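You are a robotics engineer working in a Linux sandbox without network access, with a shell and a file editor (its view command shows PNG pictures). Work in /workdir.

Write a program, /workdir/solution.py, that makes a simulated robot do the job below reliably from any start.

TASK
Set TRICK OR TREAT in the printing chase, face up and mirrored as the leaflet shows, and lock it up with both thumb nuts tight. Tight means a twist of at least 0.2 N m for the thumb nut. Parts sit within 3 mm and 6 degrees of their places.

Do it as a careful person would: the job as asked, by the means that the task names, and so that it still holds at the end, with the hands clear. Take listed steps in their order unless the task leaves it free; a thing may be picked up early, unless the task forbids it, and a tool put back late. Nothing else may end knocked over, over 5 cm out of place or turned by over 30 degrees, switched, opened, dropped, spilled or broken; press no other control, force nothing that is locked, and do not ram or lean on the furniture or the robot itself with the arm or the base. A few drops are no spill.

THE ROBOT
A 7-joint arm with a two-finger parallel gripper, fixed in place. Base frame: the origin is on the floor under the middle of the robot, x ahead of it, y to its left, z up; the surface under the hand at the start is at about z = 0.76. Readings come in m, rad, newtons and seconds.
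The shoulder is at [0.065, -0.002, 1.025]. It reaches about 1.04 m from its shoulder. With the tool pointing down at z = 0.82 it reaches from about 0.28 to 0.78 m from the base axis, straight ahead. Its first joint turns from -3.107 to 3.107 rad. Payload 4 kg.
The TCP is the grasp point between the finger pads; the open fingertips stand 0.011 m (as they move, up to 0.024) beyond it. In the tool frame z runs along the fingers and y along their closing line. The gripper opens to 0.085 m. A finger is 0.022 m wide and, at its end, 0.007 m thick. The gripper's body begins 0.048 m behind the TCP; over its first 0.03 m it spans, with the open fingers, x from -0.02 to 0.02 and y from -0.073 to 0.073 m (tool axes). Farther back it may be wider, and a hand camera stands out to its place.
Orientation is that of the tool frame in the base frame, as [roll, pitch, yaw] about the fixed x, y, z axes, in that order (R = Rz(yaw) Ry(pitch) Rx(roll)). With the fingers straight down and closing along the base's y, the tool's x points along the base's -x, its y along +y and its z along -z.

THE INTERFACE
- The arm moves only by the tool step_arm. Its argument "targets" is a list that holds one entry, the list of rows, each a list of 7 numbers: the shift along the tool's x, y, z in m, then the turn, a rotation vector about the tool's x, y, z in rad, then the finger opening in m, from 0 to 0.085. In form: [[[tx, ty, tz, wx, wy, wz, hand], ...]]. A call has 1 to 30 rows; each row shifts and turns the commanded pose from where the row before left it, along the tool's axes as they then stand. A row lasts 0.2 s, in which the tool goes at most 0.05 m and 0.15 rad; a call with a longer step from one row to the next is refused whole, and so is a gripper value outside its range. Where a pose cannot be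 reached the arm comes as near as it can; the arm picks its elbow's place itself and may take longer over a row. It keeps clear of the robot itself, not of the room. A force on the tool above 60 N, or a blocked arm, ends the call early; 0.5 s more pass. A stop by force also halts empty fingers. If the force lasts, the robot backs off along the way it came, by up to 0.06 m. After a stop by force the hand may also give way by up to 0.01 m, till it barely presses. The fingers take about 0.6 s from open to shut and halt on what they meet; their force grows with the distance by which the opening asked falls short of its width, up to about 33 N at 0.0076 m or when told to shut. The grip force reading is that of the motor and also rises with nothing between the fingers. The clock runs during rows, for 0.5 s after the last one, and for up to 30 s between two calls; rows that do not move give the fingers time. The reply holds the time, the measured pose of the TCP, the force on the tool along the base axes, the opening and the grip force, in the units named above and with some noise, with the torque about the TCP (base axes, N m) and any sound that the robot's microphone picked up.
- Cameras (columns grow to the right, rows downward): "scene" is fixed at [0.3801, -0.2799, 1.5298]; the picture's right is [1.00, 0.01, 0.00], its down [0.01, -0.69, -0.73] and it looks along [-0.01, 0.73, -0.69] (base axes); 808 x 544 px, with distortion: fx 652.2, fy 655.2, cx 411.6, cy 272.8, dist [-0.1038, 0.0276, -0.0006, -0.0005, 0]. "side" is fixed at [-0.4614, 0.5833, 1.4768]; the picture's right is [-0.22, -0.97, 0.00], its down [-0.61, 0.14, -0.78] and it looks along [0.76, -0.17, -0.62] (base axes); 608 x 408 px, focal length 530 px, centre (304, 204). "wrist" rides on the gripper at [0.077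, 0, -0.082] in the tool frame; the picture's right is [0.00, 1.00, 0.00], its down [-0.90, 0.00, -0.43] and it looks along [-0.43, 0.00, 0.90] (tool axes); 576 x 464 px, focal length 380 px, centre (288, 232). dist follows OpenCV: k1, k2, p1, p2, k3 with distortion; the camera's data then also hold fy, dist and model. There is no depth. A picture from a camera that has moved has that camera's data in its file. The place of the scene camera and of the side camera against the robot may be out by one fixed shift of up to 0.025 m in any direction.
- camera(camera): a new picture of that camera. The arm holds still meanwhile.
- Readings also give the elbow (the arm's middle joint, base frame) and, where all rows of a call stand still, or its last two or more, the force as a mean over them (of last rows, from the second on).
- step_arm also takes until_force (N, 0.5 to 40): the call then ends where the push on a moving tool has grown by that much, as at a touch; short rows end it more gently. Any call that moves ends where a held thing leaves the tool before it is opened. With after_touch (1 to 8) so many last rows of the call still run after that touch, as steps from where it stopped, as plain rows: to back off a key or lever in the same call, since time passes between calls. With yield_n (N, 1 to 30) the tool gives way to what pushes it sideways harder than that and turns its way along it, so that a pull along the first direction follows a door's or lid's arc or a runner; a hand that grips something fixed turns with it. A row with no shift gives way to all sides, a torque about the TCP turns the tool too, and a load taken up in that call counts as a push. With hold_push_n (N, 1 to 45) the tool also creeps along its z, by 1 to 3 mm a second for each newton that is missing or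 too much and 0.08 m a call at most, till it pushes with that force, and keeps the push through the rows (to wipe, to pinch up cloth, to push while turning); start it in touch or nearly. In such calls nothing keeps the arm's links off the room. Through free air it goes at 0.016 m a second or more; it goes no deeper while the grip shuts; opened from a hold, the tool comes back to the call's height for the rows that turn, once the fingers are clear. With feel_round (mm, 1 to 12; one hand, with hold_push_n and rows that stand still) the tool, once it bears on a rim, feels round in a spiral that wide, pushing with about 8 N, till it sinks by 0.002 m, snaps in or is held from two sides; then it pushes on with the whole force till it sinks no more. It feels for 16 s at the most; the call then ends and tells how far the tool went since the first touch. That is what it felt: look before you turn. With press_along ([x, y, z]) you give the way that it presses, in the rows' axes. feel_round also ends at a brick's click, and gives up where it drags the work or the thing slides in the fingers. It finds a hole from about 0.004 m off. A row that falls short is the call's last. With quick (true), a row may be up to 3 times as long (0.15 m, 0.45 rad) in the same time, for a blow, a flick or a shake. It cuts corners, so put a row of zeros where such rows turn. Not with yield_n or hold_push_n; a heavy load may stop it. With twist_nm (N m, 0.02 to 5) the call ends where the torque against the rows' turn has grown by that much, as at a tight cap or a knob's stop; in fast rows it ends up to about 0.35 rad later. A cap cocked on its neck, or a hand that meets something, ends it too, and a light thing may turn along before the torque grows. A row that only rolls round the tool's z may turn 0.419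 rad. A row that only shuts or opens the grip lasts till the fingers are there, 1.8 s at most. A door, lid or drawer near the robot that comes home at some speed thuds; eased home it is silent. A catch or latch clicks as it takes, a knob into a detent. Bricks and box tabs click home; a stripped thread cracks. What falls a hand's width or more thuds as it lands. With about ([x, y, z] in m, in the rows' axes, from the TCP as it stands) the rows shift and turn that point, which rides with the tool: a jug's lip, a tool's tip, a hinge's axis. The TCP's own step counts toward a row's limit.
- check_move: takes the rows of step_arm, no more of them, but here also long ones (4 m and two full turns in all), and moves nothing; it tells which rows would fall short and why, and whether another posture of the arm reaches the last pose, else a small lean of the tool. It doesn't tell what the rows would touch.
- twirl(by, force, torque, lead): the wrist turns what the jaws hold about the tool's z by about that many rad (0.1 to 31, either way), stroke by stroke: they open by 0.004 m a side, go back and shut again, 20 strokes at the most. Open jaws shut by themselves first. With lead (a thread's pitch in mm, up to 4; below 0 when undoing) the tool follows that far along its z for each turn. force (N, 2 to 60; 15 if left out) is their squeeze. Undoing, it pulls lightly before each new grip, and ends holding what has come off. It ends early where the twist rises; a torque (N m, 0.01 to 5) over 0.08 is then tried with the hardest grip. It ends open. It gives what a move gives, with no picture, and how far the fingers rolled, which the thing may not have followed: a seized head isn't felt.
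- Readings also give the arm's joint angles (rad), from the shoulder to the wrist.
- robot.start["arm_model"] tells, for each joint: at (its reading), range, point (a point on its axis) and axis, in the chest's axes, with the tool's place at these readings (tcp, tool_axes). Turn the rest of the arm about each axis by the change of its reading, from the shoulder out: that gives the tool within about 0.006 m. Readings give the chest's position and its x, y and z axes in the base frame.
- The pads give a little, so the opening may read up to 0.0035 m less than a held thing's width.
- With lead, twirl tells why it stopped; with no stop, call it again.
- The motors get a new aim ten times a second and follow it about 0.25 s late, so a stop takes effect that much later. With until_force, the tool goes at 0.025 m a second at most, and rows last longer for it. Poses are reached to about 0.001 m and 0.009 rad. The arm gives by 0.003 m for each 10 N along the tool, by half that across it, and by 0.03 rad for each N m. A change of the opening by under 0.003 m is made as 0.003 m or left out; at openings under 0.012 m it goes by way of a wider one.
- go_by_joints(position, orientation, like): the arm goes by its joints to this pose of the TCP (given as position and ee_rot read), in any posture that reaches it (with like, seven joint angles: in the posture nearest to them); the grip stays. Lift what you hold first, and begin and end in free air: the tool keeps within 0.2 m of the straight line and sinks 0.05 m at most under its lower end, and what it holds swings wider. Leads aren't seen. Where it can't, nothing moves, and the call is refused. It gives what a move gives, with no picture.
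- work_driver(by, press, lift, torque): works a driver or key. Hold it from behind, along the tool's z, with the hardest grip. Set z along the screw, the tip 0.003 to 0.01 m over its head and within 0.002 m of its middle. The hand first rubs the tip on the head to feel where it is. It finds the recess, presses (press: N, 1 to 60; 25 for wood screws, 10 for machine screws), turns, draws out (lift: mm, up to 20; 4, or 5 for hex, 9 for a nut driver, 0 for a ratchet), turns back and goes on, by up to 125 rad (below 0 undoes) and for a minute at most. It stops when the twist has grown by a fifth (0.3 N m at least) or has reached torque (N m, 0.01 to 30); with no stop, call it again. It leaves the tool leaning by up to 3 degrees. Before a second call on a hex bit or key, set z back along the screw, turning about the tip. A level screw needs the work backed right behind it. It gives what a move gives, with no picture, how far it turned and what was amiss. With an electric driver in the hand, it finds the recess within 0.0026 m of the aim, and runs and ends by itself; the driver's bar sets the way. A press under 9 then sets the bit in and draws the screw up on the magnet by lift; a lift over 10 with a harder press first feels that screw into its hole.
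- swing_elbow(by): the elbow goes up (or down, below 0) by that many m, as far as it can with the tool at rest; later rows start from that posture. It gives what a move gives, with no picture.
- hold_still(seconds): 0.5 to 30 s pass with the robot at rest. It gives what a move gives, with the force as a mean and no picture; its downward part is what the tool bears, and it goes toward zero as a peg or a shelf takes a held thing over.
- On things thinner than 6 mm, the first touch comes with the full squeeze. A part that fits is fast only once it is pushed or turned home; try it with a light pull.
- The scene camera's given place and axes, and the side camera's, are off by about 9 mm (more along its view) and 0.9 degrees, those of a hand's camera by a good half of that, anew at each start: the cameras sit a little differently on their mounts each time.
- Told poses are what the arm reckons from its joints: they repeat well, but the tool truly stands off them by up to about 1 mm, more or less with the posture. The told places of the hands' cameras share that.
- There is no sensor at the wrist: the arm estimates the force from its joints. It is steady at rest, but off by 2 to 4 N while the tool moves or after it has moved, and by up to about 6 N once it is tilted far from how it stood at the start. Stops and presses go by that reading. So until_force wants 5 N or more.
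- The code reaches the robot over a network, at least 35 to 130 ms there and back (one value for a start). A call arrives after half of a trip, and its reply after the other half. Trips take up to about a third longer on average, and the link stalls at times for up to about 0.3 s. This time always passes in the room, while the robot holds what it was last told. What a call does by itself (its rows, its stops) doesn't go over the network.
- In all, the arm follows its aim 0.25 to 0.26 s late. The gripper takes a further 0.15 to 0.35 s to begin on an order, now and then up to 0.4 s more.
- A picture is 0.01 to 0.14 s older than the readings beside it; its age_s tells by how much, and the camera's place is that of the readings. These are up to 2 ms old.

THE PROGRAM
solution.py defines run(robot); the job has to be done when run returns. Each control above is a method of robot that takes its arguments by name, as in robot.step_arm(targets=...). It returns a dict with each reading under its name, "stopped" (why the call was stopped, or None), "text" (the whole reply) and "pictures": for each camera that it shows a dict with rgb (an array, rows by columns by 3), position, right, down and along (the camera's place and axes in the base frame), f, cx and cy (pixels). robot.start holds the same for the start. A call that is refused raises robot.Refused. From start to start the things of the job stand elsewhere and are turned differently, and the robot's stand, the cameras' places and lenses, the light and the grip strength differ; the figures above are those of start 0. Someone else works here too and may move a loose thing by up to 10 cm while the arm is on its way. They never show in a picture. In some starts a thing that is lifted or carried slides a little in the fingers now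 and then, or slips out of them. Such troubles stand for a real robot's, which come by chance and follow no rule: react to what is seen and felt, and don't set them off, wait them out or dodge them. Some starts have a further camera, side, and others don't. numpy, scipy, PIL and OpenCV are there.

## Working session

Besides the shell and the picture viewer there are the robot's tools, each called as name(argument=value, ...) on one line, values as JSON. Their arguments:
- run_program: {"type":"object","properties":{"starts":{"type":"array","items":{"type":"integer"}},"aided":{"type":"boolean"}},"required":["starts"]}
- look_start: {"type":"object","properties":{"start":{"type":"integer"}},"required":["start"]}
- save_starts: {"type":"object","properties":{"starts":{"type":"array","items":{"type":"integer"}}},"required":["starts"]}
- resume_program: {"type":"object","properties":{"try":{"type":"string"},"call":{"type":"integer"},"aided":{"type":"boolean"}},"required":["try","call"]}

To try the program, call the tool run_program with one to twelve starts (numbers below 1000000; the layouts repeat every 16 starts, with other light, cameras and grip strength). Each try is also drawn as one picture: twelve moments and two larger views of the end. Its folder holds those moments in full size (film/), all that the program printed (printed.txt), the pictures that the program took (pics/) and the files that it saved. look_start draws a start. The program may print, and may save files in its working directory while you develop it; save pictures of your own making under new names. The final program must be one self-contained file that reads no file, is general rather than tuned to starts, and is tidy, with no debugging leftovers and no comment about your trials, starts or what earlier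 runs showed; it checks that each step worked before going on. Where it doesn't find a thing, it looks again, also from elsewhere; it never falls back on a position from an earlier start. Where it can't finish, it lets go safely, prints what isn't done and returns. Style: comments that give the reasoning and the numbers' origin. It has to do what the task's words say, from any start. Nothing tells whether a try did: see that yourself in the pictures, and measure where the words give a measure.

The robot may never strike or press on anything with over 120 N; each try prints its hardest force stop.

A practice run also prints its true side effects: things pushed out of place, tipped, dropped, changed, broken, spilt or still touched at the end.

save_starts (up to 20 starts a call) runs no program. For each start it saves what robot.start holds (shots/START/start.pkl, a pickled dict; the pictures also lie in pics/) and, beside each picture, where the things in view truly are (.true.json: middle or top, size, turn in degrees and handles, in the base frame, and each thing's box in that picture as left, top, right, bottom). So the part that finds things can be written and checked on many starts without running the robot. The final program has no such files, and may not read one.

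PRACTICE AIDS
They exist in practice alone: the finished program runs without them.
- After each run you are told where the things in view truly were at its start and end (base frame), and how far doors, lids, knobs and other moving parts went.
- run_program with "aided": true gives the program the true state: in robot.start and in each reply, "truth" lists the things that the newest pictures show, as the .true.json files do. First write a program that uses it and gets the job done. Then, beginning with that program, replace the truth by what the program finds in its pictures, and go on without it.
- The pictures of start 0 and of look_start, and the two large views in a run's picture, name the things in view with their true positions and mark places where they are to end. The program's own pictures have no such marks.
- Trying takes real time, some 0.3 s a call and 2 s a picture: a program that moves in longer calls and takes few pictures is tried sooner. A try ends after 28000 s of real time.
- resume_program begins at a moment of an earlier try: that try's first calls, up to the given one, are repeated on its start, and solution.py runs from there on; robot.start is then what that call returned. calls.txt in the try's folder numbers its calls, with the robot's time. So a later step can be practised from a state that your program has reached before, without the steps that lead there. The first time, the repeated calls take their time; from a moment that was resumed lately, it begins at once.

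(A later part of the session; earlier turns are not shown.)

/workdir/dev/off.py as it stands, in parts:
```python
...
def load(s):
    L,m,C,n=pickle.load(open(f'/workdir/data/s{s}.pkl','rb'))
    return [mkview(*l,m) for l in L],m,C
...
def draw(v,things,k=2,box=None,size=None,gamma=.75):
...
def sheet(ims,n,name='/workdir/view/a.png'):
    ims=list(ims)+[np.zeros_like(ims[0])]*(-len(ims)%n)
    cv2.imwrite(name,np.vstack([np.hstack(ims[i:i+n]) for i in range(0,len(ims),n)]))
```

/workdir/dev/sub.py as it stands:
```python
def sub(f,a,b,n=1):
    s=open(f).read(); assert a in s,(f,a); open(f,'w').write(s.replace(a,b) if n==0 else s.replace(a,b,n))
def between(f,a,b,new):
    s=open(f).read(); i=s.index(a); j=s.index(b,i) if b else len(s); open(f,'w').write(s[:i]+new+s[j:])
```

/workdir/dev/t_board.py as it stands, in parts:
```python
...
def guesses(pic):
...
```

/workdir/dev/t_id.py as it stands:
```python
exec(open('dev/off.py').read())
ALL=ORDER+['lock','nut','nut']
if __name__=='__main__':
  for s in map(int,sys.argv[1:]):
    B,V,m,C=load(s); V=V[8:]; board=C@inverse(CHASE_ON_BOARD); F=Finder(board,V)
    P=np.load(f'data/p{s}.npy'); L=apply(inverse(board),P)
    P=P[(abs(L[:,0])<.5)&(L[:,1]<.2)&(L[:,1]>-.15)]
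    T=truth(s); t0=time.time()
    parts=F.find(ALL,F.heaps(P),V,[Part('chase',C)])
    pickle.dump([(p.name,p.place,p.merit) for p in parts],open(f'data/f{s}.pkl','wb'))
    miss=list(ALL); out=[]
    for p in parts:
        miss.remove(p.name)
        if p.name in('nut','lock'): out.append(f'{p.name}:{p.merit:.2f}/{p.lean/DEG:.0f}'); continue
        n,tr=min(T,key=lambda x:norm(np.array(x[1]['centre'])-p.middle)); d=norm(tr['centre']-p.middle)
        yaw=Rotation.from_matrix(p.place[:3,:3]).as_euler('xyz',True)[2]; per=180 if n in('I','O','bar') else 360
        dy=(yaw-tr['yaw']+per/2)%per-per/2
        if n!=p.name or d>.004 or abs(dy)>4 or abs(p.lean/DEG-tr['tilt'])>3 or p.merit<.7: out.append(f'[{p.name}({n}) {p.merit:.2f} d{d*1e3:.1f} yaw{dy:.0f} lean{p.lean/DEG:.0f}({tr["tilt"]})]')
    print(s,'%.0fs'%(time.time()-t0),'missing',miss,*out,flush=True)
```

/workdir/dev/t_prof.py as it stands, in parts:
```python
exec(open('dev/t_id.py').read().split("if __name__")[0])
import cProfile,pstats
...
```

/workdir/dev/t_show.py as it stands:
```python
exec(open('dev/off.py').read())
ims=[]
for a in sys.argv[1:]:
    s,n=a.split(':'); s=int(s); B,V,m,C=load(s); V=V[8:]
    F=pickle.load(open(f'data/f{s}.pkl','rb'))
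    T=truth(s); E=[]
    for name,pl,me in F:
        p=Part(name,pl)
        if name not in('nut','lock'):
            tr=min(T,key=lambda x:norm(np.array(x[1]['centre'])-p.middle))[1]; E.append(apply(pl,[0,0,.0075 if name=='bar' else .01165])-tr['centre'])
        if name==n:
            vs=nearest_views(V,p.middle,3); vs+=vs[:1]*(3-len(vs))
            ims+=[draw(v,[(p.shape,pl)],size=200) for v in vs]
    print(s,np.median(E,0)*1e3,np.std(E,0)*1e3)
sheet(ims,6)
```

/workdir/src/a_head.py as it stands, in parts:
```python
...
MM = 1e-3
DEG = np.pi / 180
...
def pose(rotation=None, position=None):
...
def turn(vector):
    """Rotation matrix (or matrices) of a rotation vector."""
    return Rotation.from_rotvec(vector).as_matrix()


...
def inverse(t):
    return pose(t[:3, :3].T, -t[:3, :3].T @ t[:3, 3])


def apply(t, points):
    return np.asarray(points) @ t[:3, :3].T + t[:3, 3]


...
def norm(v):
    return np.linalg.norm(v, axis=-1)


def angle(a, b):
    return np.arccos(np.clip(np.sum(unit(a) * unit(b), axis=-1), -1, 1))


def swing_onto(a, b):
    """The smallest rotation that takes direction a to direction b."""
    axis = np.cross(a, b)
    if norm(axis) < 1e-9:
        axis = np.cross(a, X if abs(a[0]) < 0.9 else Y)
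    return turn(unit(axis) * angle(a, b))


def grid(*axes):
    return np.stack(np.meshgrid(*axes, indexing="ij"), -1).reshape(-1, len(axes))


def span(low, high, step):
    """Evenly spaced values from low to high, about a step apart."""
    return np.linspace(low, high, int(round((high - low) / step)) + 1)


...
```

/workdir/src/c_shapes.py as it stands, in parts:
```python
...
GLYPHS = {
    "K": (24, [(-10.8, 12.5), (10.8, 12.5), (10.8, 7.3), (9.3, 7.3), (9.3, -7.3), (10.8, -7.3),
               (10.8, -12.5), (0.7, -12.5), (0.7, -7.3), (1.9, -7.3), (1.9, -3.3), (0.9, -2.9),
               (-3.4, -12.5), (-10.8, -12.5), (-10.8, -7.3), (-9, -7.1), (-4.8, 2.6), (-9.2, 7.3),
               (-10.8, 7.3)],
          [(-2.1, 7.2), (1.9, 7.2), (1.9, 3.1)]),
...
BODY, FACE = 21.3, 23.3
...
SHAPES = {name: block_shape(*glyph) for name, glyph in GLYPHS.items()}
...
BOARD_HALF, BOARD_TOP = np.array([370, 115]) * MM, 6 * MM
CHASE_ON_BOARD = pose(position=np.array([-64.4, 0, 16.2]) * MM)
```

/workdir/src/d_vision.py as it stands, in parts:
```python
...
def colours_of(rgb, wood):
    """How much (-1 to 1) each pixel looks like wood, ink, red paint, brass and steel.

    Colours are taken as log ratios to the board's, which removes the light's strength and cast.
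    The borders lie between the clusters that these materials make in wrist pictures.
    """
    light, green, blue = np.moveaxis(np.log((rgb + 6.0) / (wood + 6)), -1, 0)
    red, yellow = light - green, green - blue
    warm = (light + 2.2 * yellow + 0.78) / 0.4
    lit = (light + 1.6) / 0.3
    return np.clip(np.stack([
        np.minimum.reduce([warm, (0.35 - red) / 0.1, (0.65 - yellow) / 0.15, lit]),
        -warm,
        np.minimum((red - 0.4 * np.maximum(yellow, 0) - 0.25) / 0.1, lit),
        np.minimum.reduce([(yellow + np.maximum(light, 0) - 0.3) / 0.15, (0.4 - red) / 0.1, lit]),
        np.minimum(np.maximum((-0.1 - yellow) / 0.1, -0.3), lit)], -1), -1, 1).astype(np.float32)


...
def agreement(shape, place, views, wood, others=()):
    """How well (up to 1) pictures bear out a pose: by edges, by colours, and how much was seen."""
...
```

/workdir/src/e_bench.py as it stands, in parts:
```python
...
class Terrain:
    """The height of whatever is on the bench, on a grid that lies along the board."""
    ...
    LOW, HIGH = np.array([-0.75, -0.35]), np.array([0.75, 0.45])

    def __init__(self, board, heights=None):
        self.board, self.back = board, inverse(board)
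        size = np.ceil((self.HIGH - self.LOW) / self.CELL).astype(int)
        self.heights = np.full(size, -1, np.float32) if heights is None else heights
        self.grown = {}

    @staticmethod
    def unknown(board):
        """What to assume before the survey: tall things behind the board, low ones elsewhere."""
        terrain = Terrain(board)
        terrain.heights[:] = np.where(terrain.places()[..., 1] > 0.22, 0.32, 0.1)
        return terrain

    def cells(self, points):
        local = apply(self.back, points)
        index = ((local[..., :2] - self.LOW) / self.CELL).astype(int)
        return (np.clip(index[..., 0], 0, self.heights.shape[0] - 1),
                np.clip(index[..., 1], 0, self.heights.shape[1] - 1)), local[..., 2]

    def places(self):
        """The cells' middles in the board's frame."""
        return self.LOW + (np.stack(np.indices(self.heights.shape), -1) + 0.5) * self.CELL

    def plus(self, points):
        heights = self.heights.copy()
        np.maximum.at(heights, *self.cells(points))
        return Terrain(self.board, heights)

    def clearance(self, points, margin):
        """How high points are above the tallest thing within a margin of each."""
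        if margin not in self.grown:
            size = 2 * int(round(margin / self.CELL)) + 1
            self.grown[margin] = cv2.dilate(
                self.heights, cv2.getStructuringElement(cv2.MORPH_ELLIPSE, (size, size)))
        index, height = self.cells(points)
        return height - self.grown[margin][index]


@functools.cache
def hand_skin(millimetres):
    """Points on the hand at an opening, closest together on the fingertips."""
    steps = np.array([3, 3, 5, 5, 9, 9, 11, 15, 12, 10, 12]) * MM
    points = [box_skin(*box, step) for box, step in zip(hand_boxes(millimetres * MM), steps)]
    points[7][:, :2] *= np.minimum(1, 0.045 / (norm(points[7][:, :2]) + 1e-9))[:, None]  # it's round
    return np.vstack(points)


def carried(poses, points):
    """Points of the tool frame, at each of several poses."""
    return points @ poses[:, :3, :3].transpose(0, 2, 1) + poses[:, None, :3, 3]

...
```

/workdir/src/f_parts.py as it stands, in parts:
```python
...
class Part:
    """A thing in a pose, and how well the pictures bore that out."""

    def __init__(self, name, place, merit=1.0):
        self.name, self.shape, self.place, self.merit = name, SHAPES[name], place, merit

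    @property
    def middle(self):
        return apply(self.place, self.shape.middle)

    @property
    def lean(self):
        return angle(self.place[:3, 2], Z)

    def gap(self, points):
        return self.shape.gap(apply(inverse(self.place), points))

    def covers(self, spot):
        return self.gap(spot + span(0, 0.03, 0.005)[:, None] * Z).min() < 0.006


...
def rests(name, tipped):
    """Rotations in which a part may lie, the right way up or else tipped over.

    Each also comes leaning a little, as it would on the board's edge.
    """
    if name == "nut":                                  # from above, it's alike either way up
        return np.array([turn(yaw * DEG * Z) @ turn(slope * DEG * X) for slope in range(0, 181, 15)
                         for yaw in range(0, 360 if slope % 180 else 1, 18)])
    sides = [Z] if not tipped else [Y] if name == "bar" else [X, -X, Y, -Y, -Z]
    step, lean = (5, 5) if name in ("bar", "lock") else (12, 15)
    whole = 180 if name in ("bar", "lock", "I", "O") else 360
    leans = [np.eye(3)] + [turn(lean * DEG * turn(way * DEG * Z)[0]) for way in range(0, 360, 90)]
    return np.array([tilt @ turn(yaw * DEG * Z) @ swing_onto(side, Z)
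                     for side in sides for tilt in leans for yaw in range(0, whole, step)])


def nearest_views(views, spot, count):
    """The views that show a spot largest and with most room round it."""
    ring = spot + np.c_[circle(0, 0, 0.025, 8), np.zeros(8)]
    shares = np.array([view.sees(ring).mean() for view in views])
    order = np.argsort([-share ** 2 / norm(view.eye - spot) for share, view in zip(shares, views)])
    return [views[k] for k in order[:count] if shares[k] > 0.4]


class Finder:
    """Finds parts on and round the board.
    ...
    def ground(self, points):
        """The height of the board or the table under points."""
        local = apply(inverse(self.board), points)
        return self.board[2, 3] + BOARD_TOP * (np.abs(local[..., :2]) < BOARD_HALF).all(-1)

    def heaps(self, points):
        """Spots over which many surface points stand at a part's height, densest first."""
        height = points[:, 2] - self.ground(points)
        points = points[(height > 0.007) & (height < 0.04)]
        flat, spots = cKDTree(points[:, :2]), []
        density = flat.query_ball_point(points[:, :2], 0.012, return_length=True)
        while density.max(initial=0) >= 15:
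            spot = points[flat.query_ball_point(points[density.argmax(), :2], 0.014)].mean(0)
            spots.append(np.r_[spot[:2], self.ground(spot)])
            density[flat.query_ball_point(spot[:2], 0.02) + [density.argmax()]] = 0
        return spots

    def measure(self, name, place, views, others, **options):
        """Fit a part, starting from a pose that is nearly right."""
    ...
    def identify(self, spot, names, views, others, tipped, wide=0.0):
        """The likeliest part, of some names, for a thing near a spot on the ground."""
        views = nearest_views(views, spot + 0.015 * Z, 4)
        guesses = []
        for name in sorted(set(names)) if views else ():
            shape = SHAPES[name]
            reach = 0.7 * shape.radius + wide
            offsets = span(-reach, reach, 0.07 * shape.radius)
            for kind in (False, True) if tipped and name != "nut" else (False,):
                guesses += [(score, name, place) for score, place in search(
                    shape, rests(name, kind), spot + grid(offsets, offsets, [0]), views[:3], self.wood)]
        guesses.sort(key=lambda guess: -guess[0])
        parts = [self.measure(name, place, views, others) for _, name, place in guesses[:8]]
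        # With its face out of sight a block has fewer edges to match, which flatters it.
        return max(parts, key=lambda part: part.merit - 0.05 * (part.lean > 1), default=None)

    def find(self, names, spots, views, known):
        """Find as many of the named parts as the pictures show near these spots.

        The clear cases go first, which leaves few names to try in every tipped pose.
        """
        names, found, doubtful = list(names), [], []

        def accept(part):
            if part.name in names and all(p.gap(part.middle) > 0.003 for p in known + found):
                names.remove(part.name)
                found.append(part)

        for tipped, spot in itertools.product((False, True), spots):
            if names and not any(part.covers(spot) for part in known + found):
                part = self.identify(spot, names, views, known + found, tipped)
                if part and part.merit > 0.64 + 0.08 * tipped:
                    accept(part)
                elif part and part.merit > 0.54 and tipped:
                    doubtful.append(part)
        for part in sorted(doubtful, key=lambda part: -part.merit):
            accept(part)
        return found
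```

View /workdir/view/a.png

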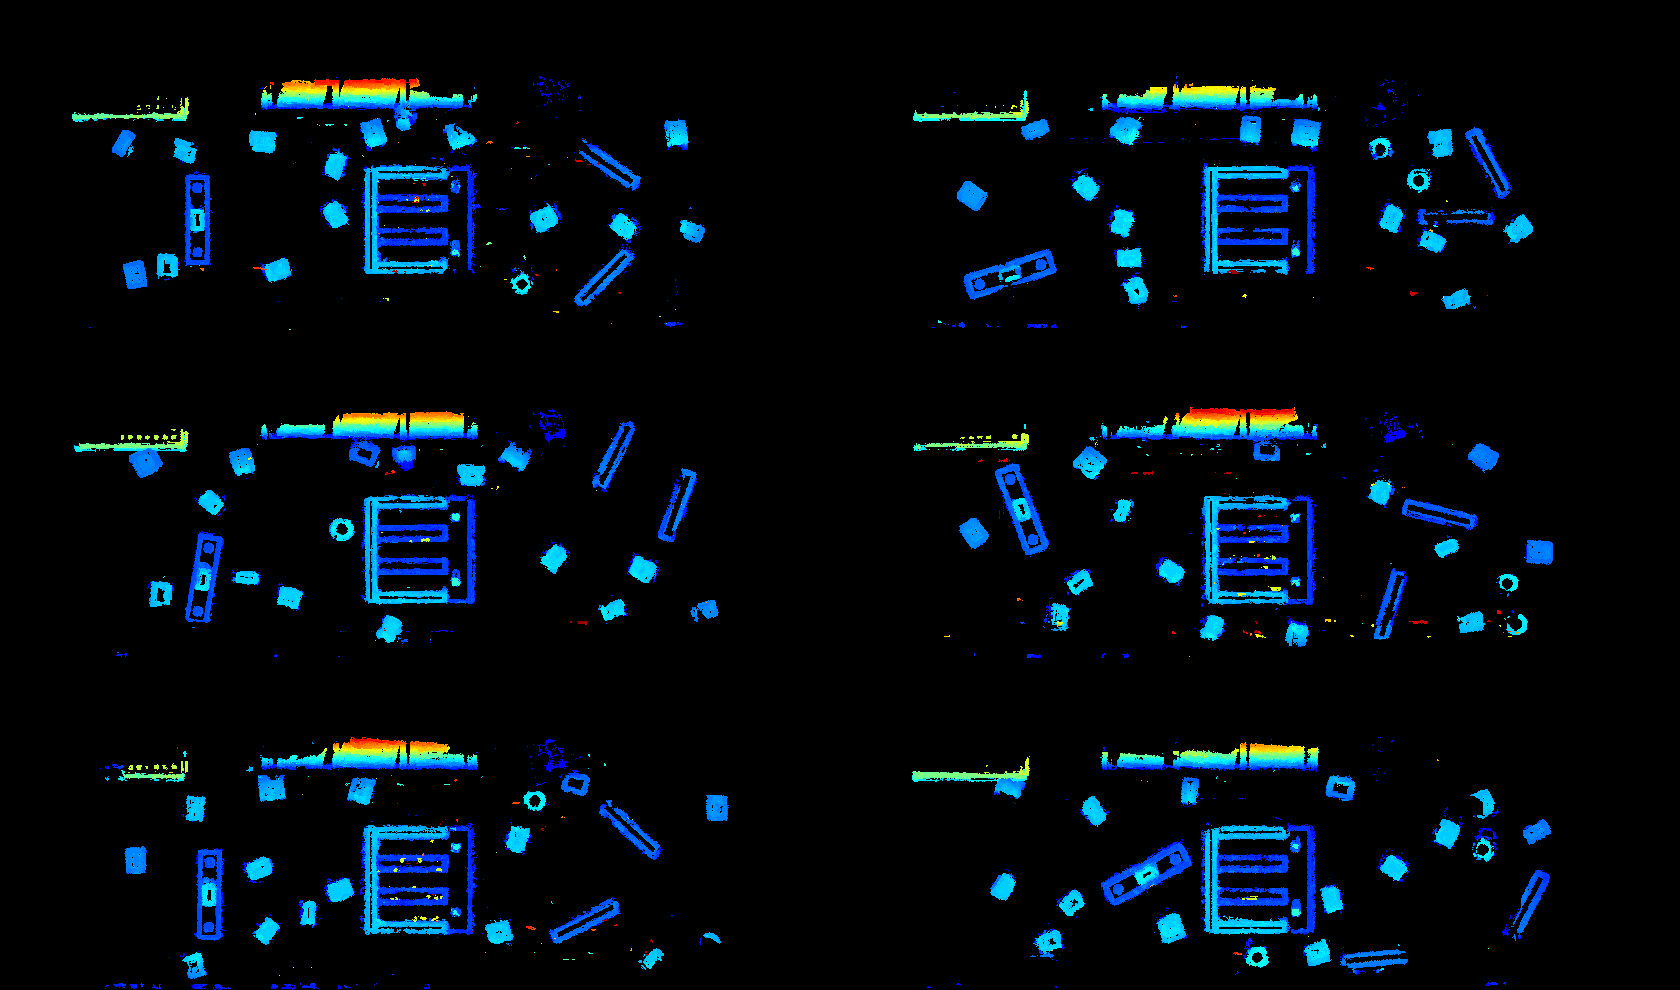

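```bash
cd /workdir && python3 - <<'E'
exec(open('dev/sub.py').read())
f='src/f_parts.py'
sub(f,'''        height = points[:, 2] - self.ground(points)
        points = points[(height > 0.007) & (height < 0.04)]
''','''        height = points[:, 2] - self.board[2, 3]
        points = points[(height > 0.011) & (height < 0.04)]
''')
sub(f,'reach = 0.7 * shape.radius + wide','reach = (1.0 if name == "bar" else 0.7) * shape.radius + wide')
sub(f,'part.merit > 0.64 + 0.08 * tipped','part.merit > 0.64 + 0.14 * tipped')
sub('dev/t_id.py','B,V,m,C=load(s); V=V[8:];','V,m,C=load(s);')
sub('dev/t_show.py','B,V,m,C=load(s); V=V[8:]','V,m,C=load(s)')
E
export OMP_NUM_THREADS=1 OPENCV_FOR_THREADS_NUM=1; python3 dev/t_id.py 16 17 18 19 21 22 23 > /tmp/a.txt 2>&1 & timeout 570 python3 dev/t_id.py 24 25 26 28 29 30 20; wait; cat /tmp/a.txt
```

```text
24 45s missing [] lock:0.79/0 nut:0.79/2 nut:0.87/4
25 60s missing [] nut:0.69/66 lock:0.74/1 nut:0.81/6 [C(C) 0.88 d1.5 yaw10 lean89(90)]
26 55s missing [] [O(O) 0.69 d3.2 yaw-0 lean0(0)] [R(R) 0.90 d4.1 yaw0 lean0(0)] lock:0.79/0 [bat(bat) 0.78 d4.1 yaw0 lean15(15)] nut:0.69/3 nut:0.72/8
28 48s missing [] lock:0.71/0 nut:0.64/4 nut:0.69/1 [T(T) 0.89 d0.8 yaw-154 lean89(90)]
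29 47s missing [] lock:0.73/1 nut:0.70/1 nut:0.77/2 [T(T) 0.87 d2.4 yaw-166 lean90(90)]
30 64s missing [] lock:0.71/0 nut:0.82/7 nut:0.79/2 [A(A) 0.83 d2.1 yaw-179 lean74(74)]
20 49s missing [] nut:0.75/134 lock:0.76/1 nut:0.75/3
16 48s missing [] lock:0.73/0 nut:0.83/4 nut:0.74/2 [R(R) 0.72 d0.8 yaw-180 lean19(21)]
17 83s missing ['nut'] lock:0.67/4 nut:0.65/3
18 40s missing [] lock:0.72/2 nut:0.72/7 nut:0.74/6
19 38s missing [] nut:0.76/136 lock:0.74/5 nut:0.68/3
21 35s missing [] lock:0.71/2 nut:0.86/2 nut:0.83/4
22 78s missing [] lock:0.76/1 nut:0.64/4 [T(T) 0.90 d1.2 yaw-101 lean90(90)] nut:0.57/5
23 48s missing [] lock:0.72/1 nut:0.65/179 nut:0.72/179 [bar(bar) 0.65 d18.9 yaw-1 lean4(0)]
```

```bash
cd /workdir && cat > dev/t_nut.py <<'E'
exec(open('dev/off.py').read())
ims=[]
for s in map(int,sys.argv[1:]):
    V,m,C=load(s); board=C@inverse(CHASE_ON_BOARD); F=Finder(board,V)
    known=[Part(*p) for p in pickle.load(open(f'data/f{s}.pkl','rb')) if p[0]!='nut']+[Part('chase',C)]
    H=[h for h in F.heaps(np.load(f'data/p{s}.npy')) if not any(p.covers(h) for p in known)]
    R=[]
    for h in H:
        if any(p.covers(h) for p in R if p.merit>.5): continue
        p=F.identify(h,['nut'],V,known,False)
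        if p: R.append(p)
    R.sort(key=lambda p:-p.merit)
    for p in R[:2]:
        vs=nearest_views(V,p.middle,4)
        print(s,len(H),round(p.merit,2),round(p.lean/DEG),(apply(inverse(board),p.place[:3,3])*1e3).round(1),[np.round(agreement(p.shape,p.place,[v],F.wood)[:2],2).tolist() for v in vs],'third',round(R[2].merit,2))
        ims+=[draw(v,[(p.shape,p.place)],size=180) for v in vs]
sheet(ims,8)
E
rm -f view/a.png; python3 dev/t_nut.py 17 22 28 23 19
```

```text
17 42 0.65 3 [193.4 105.    7.2] [[0.45, -1.0], [0.85, 1.0], [0.73, 0.98], [0.78, 1.0]] third 0.47
17 42 0.48 5 [359.8  45.6   7.1] [[0.63, 1.0], [0.8, 1.0], [0.56, -0.8], [0.56, -0.11]] third 0.47
22 39 0.64 4 [148.4  -3.2   6.3] [[0.8, -1.0], [0.78, 0.99], [0.6, 1.0], [0.78, 0.99]] third 0.12
22 39 0.55 7 [223.9 -12.4   5.6] [[0.74, 1.0], [0.78, -0.17], [0.76, -0.65], [0.63, 1.0]] third 0.12
28 42 0.69 1 [413.3 -92.6   0.7] [[0.76, 0.86], [0.65, 1.0], [0.67, 0.28], [0.65, 0.3]] third 0.1
28 42 0.64 4 [165.5 112.5   6.2] [[0.7, -1.0], [0.75, 0.92], [0.76, 0.96], [0.7, 0.94]] third 0.1
23 39 0.72 179 [422.4  64.9  27.8] [[0.73, 0.96], [0.61, 0.98], [0.52, 0.86], [0.67, 0.75]] third 0.32
23 39 0.65 179 [418.  -48.8  27.7] [[0.62, 1.0], [0.6, 0.96], [0.58, 0.63], [0.65, 0.44]] third 0.32
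19 37 0.76 136 [-59.  140.7  28.2] [[0.64, 0.92], [0.65, 1.0], [0.72, 1.0], [0.55, 1.0]] third 0.28
19 37 0.68 3 [155.5 -74.1   6. ] [[0.66, 1.0], [0.81, 1.0], [0.69, 0.95], [0.67, -0.18]] third 0.28
```

View /workdir/view/a.png

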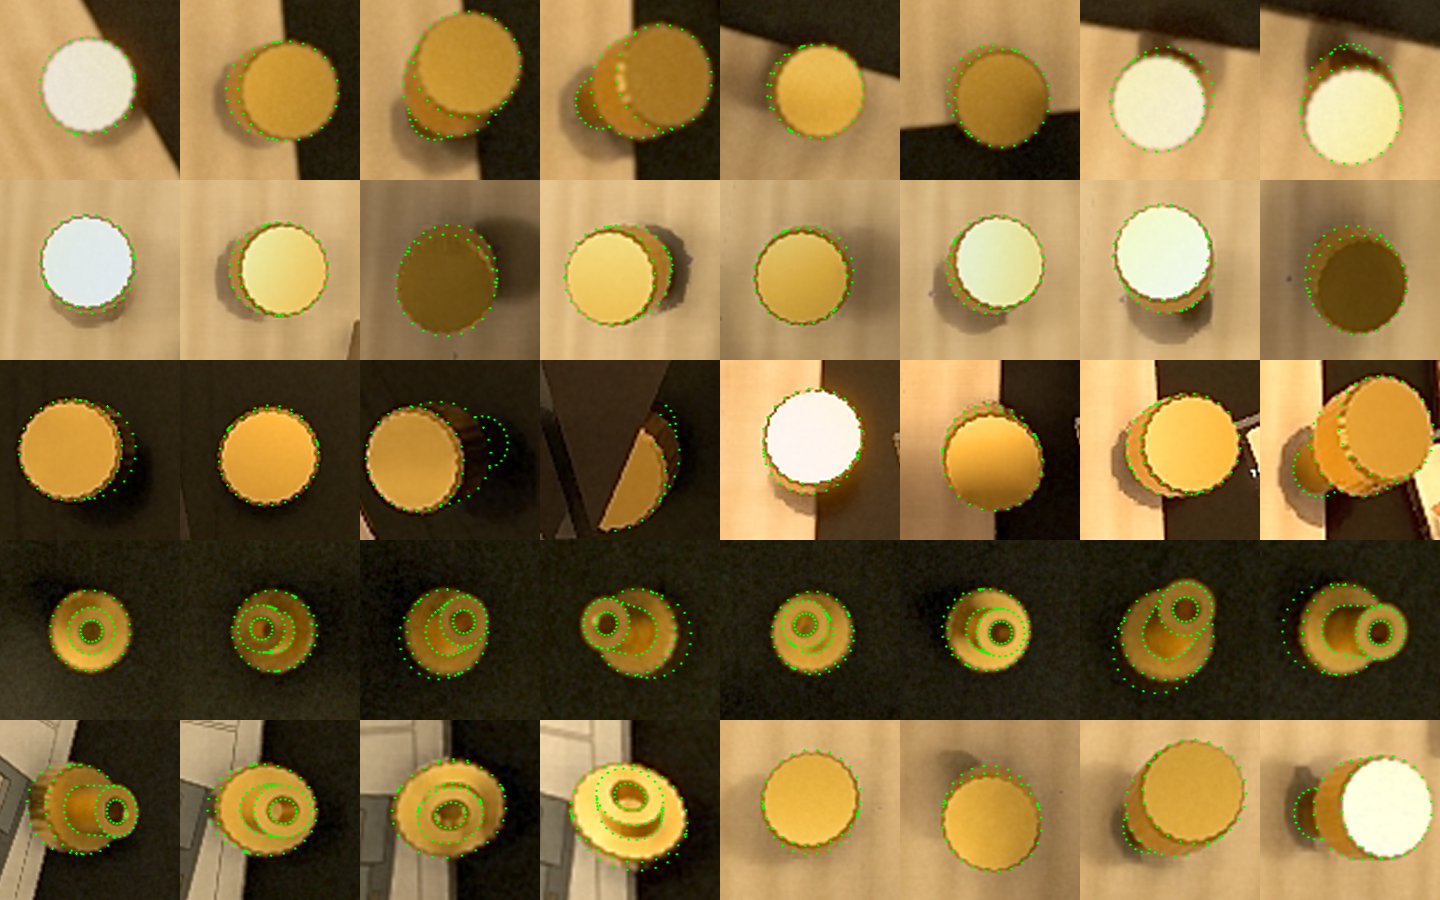

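```bash
cd /workdir && python3 - <<'E'
exec(open('dev/sub.py').read())
f='src/d_vision.py'
sub(f,'''    lit = (light + 1.6) / 0.3
''','''    lit = (light + 1.6) / 0.3
    brass = np.minimum.reduce([(yellow + np.maximum(light, 0) - 0.3) / 0.15, (0.4 - red) / 0.1, lit])
    glare = np.minimum((blue - 0.4) / 0.1, 0.6)
''')
sub(f,'''        np.minimum.reduce([(yellow + np.maximum(light, 0) - 0.3) / 0.15, (0.4 - red) / 0.1, lit]),
''','''        np.maximum(brass, glare),
''')
f='src/f_parts.py'
sub(f,'''    def covers(self, spot):''','''    @property
    def crust(self):
        return apply(self.place, crust(self.name))

    def covers(self, spot):''')
sub(f,'''@functools.cache
def rests(''','''@functools.cache
def crust(name):
    """Points about a millimetre apart all over a thing, which for type includes its raised face."""
    shape = SHAPES[name]
    points = np.vstack([grid(*[span(a, b, 1 * MM) for a, b in zip(solid.min(0), solid.max(0))])
                        for solid in shape.solids])
    points = points[np.abs(shape.gap(points) + 0.45 * MM) < 0.55 * MM]
    return points * [1, 1, FACE / BODY if name in GLYPHS else 1]


@functools.cache
def rests(''')
sub(f,'''    sides = [Z] if not tipped else [Y] if name == "bar" else [X, -X, Y, -Y, -Z]
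''','''    sides = [X, -X, Y, -Y, -Z] if tipped else [Z]
''')
sub(f,'tipped and name != "nut" else','tipped and name not in ("nut", "bar") else')
sub(f,'''        parts = [self.measure(name, place, views, others) for _, name, place in guesses[:8]]
        # With its face out of sight a block has fewer edges to match, which flatters it.
        return max(parts, key=lambda part: part.merit - 0.05 * (part.lean > 1), default=None)
''','''
        def likeliest(guesses):
            # With its face out of sight a block has fewer edges to match, which flatters it.
            return max((self.measure(name, place, views, others) for name, place in guesses),
                       key=lambda part: part.merit - 0.05 * (part.lean > 1), default=None)

        part = likeliest(guess[1:] for guess in guesses[:6])
        if part and part.merit > 0.45:
            part = self.settle(likeliest(rivals(part, names)), views, others)
        return part

    def settle(self, part, views, others):
        """A part that is nearly flat on even ground is quite flat; pictures can't tell so finely."""
        place, corners = part.place, apply(part.place, part.shape.corners)
        up = np.round(place[2, :3] * 0.55)
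        if norm(up) != 1 or angle(place[2, :3], up) > (12 if part.name == "nut" else 4) * DEG:
            return part
        if np.ptp(self.ground(corners[corners[:, 2] < corners[:, 2].min() + 0.005])) > 0:
            return part
        level = swing_onto(place[:3, :3] @ up, self.board[:3, 2]) @ place[:3, :3]
        flat = self.measure(part.name, pose(level, part.middle - level @ part.shape.middle), views,
                            others, slack=(0.01, 0.01, 0.01, 1e-4, 1e-4, 0.3))
        return flat if flat.merit > part.merit - 0.04 else part
''')
sub(f,'''def nearest_views(''','''def rivals(part, names):
    """Names and poses that would look much like a part's, its own among them."""
    if part.name in GLYPHS:
        return [(name, part.place @ pose(turn(yaw * Z))) for name in GLYPHS if name in names
                for yaw in (0, np.pi)]
    along = {"bar": X, "lock": Y, "nut": Z}[part.name] * part.shape.radius
    return [(part.name, part.place @ pose(position=share * along)) for share in span(-0.48, 0.48, 0.06)]


def nearest_views(''')
f='src/e_bench.py'
sub(f,'''    def cells(self, points):''','''    @staticmethod
    def surveyed(board, points):
        """The table, the board, and the clutter that stereo points show beside and behind it."""
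        terrain = Terrain(board)
        x, y = np.moveaxis(terrain.places(), 2, 0)
        terrain.heights[:] = 0
        local = apply(terrain.back, points)
        points = points[((local[:, 1] > BOARD_HALF[1]) | (abs(local[:, 0]) > BOARD_HALF[0]))
                        & (local[:, 1] > -BOARD_HALF[1]) & (local[:, 2] > 0.005)]
        # False matches come as small specks; real things are 25 mm across at least.
        links = cKDTree(points).query_pairs(0.003, output_type="ndarray")
        count, label = sparse.csgraph.connected_components(
            sparse.coo_matrix((np.ones(len(links)), links.T), (len(points),) * 2), directed=False)
        points = points[np.bincount(label, minlength=count)[label] > 250]
        heights = cv2.dilate(terrain.plus(points).heights, np.ones((1, 1), np.uint8))
        heights = cv2.morphologyEx(heights, cv2.MORPH_CLOSE, np.ones((13, 3), np.uint8))
        # Stereo only shows the foot of a tall thing. Take each to rise backwards as steeply as the
        # leaflet does (62 degrees), and take the unseen outskirts to be cluttered too.
        foot = np.where(heights > 0.028, heights - 2 * y, -0.4)
        slope = np.minimum(np.maximum.accumulate(np.maximum(foot, -0.4), axis=1) + 2 * y, 0.3)
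        terrain.heights[:] = np.maximum.reduce([
            heights, slope, 0.1 * (abs(x) > 0.58),
            BOARD_TOP * ((abs(x) < BOARD_HALF[0]) & (abs(y) < BOARD_HALF[1]))])
        return terrain

    def cells(self, points):''')
sub(f,'''        heights = cv2.dilate(terrain.plus(points).heights, np.ones((1, 1), np.uint8))
        heights = cv2.morphologyEx(heights, cv2.MORPH_CLOSE, np.ones((13, 3), np.uint8))
''','''        heights = cv2.morphologyEx(terrain.plus(points).heights, cv2.MORPH_CLOSE, np.ones((13, 3)))
''')
sub(f,'np.maximum.accumulate(np.maximum(foot, -0.4), axis=1)','np.maximum.accumulate(foot, axis=1)')
E
export OMP_NUM_THREADS=1 OPENCV_FOR_THREADS_NUM=1; python3 dev/t_id.py 16 17 18 19 21 22 23 > /tmp/a.txt 2>&1 & timeout 570 python3 dev/t_id.py 24 25 26 28 29 30 20; wait; cat /tmp/a.txt
cat > dev/t_ter.py <<'E'
exec(open('dev/off.py').read())
ims=[]
for s in map(int,sys.argv[1:]):
    V,m,C=load(s); t=time.time(); board=C@inverse(CHASE_ON_BOARD)
    P=np.load(f'data/p{s}.npy'); parts=[Part(*p) for p in pickle.load(open(f'data/f{s}.pkl','rb'))]
    for p in parts: P=P[p.gap(P)>.005]
    T=Terrain.surveyed(board,P).plus(np.vstack([p.crust for p in parts+[Part('chase',C)]]))
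    H=T.heights[100:-100,130:420].T[::-1]
    ims.append(cv2.applyColorMap((255*np.clip(H/.15,0,1)**.6).astype(np.uint8),cv2.COLORMAP_JET)); print(time.time()-t)
sheet(ims,2)
E
rm -f view/a.png; python3 dev/t_ter.py 20 24 25 26 28 30 19 21
```

```text
24 43s missing [] lock:0.80/1 nut:0.78/0 nut:0.88/4
25 65s missing [] nut:0.74/66 lock:0.75/0 nut:0.81/6 [C(C) 0.88 d1.6 yaw-146 lean90(90)]
26 59s missing [] [O(O) 0.69 d3.2 yaw-0 lean0(0)] [R(R) 0.89 d4.1 yaw0 lean0(0)] lock:0.73/2 [bat(bat) 0.78 d4.1 yaw0 lean15(15)] nut:0.81/4 nut:0.73/2 [T(T) 0.86 d3.9 yaw67 lean90(90)]
28 60s missing [] lock:0.72/0 nut:0.82/1 nut:0.69/1 [T(T) 0.89 d0.7 yaw-147 lean90(90)]
29 53s missing [] lock:0.73/1 nut:0.79/1 nut:0.83/0 [T(T) 0.87 d2.4 yaw-78 lean90(90)]
30 68s missing [] lock:0.75/0 nut:0.85/6 nut:0.81/0 [A(A) 0.83 d2.1 yaw-179 lean74(74)]
20 47s missing [] nut:0.75/135 lock:0.76/0 nut:0.84/1
16 48s missing [] lock:0.72/0 nut:0.84/1 nut:0.78/2
17 62s missing [] lock:0.68/4 nut:0.79/3 nut:0.68/0
18 48s missing [] lock:0.71/1 nut:0.79/3 nut:0.80/3
19 48s missing [] nut:0.76/136 lock:0.73/4 nut:0.81/0
21 46s missing [] lock:0.68/1 nut:0.85/1 nut:0.82/0
22 59s missing [] lock:0.76/1 nut:0.79/0 nut:0.79/4 [T(T) 0.90 d1.2 yaw66 lean90(90)]
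23 47s missing [] lock:0.72/0 nut:0.64/180 nut:0.72/180
0.952951192855835
0.6178634166717529
0.8345136642456055
0.6133155822753906
0.7283692359924316
0.8291890621185303
0.711742639541626
0.6829702854156494
```

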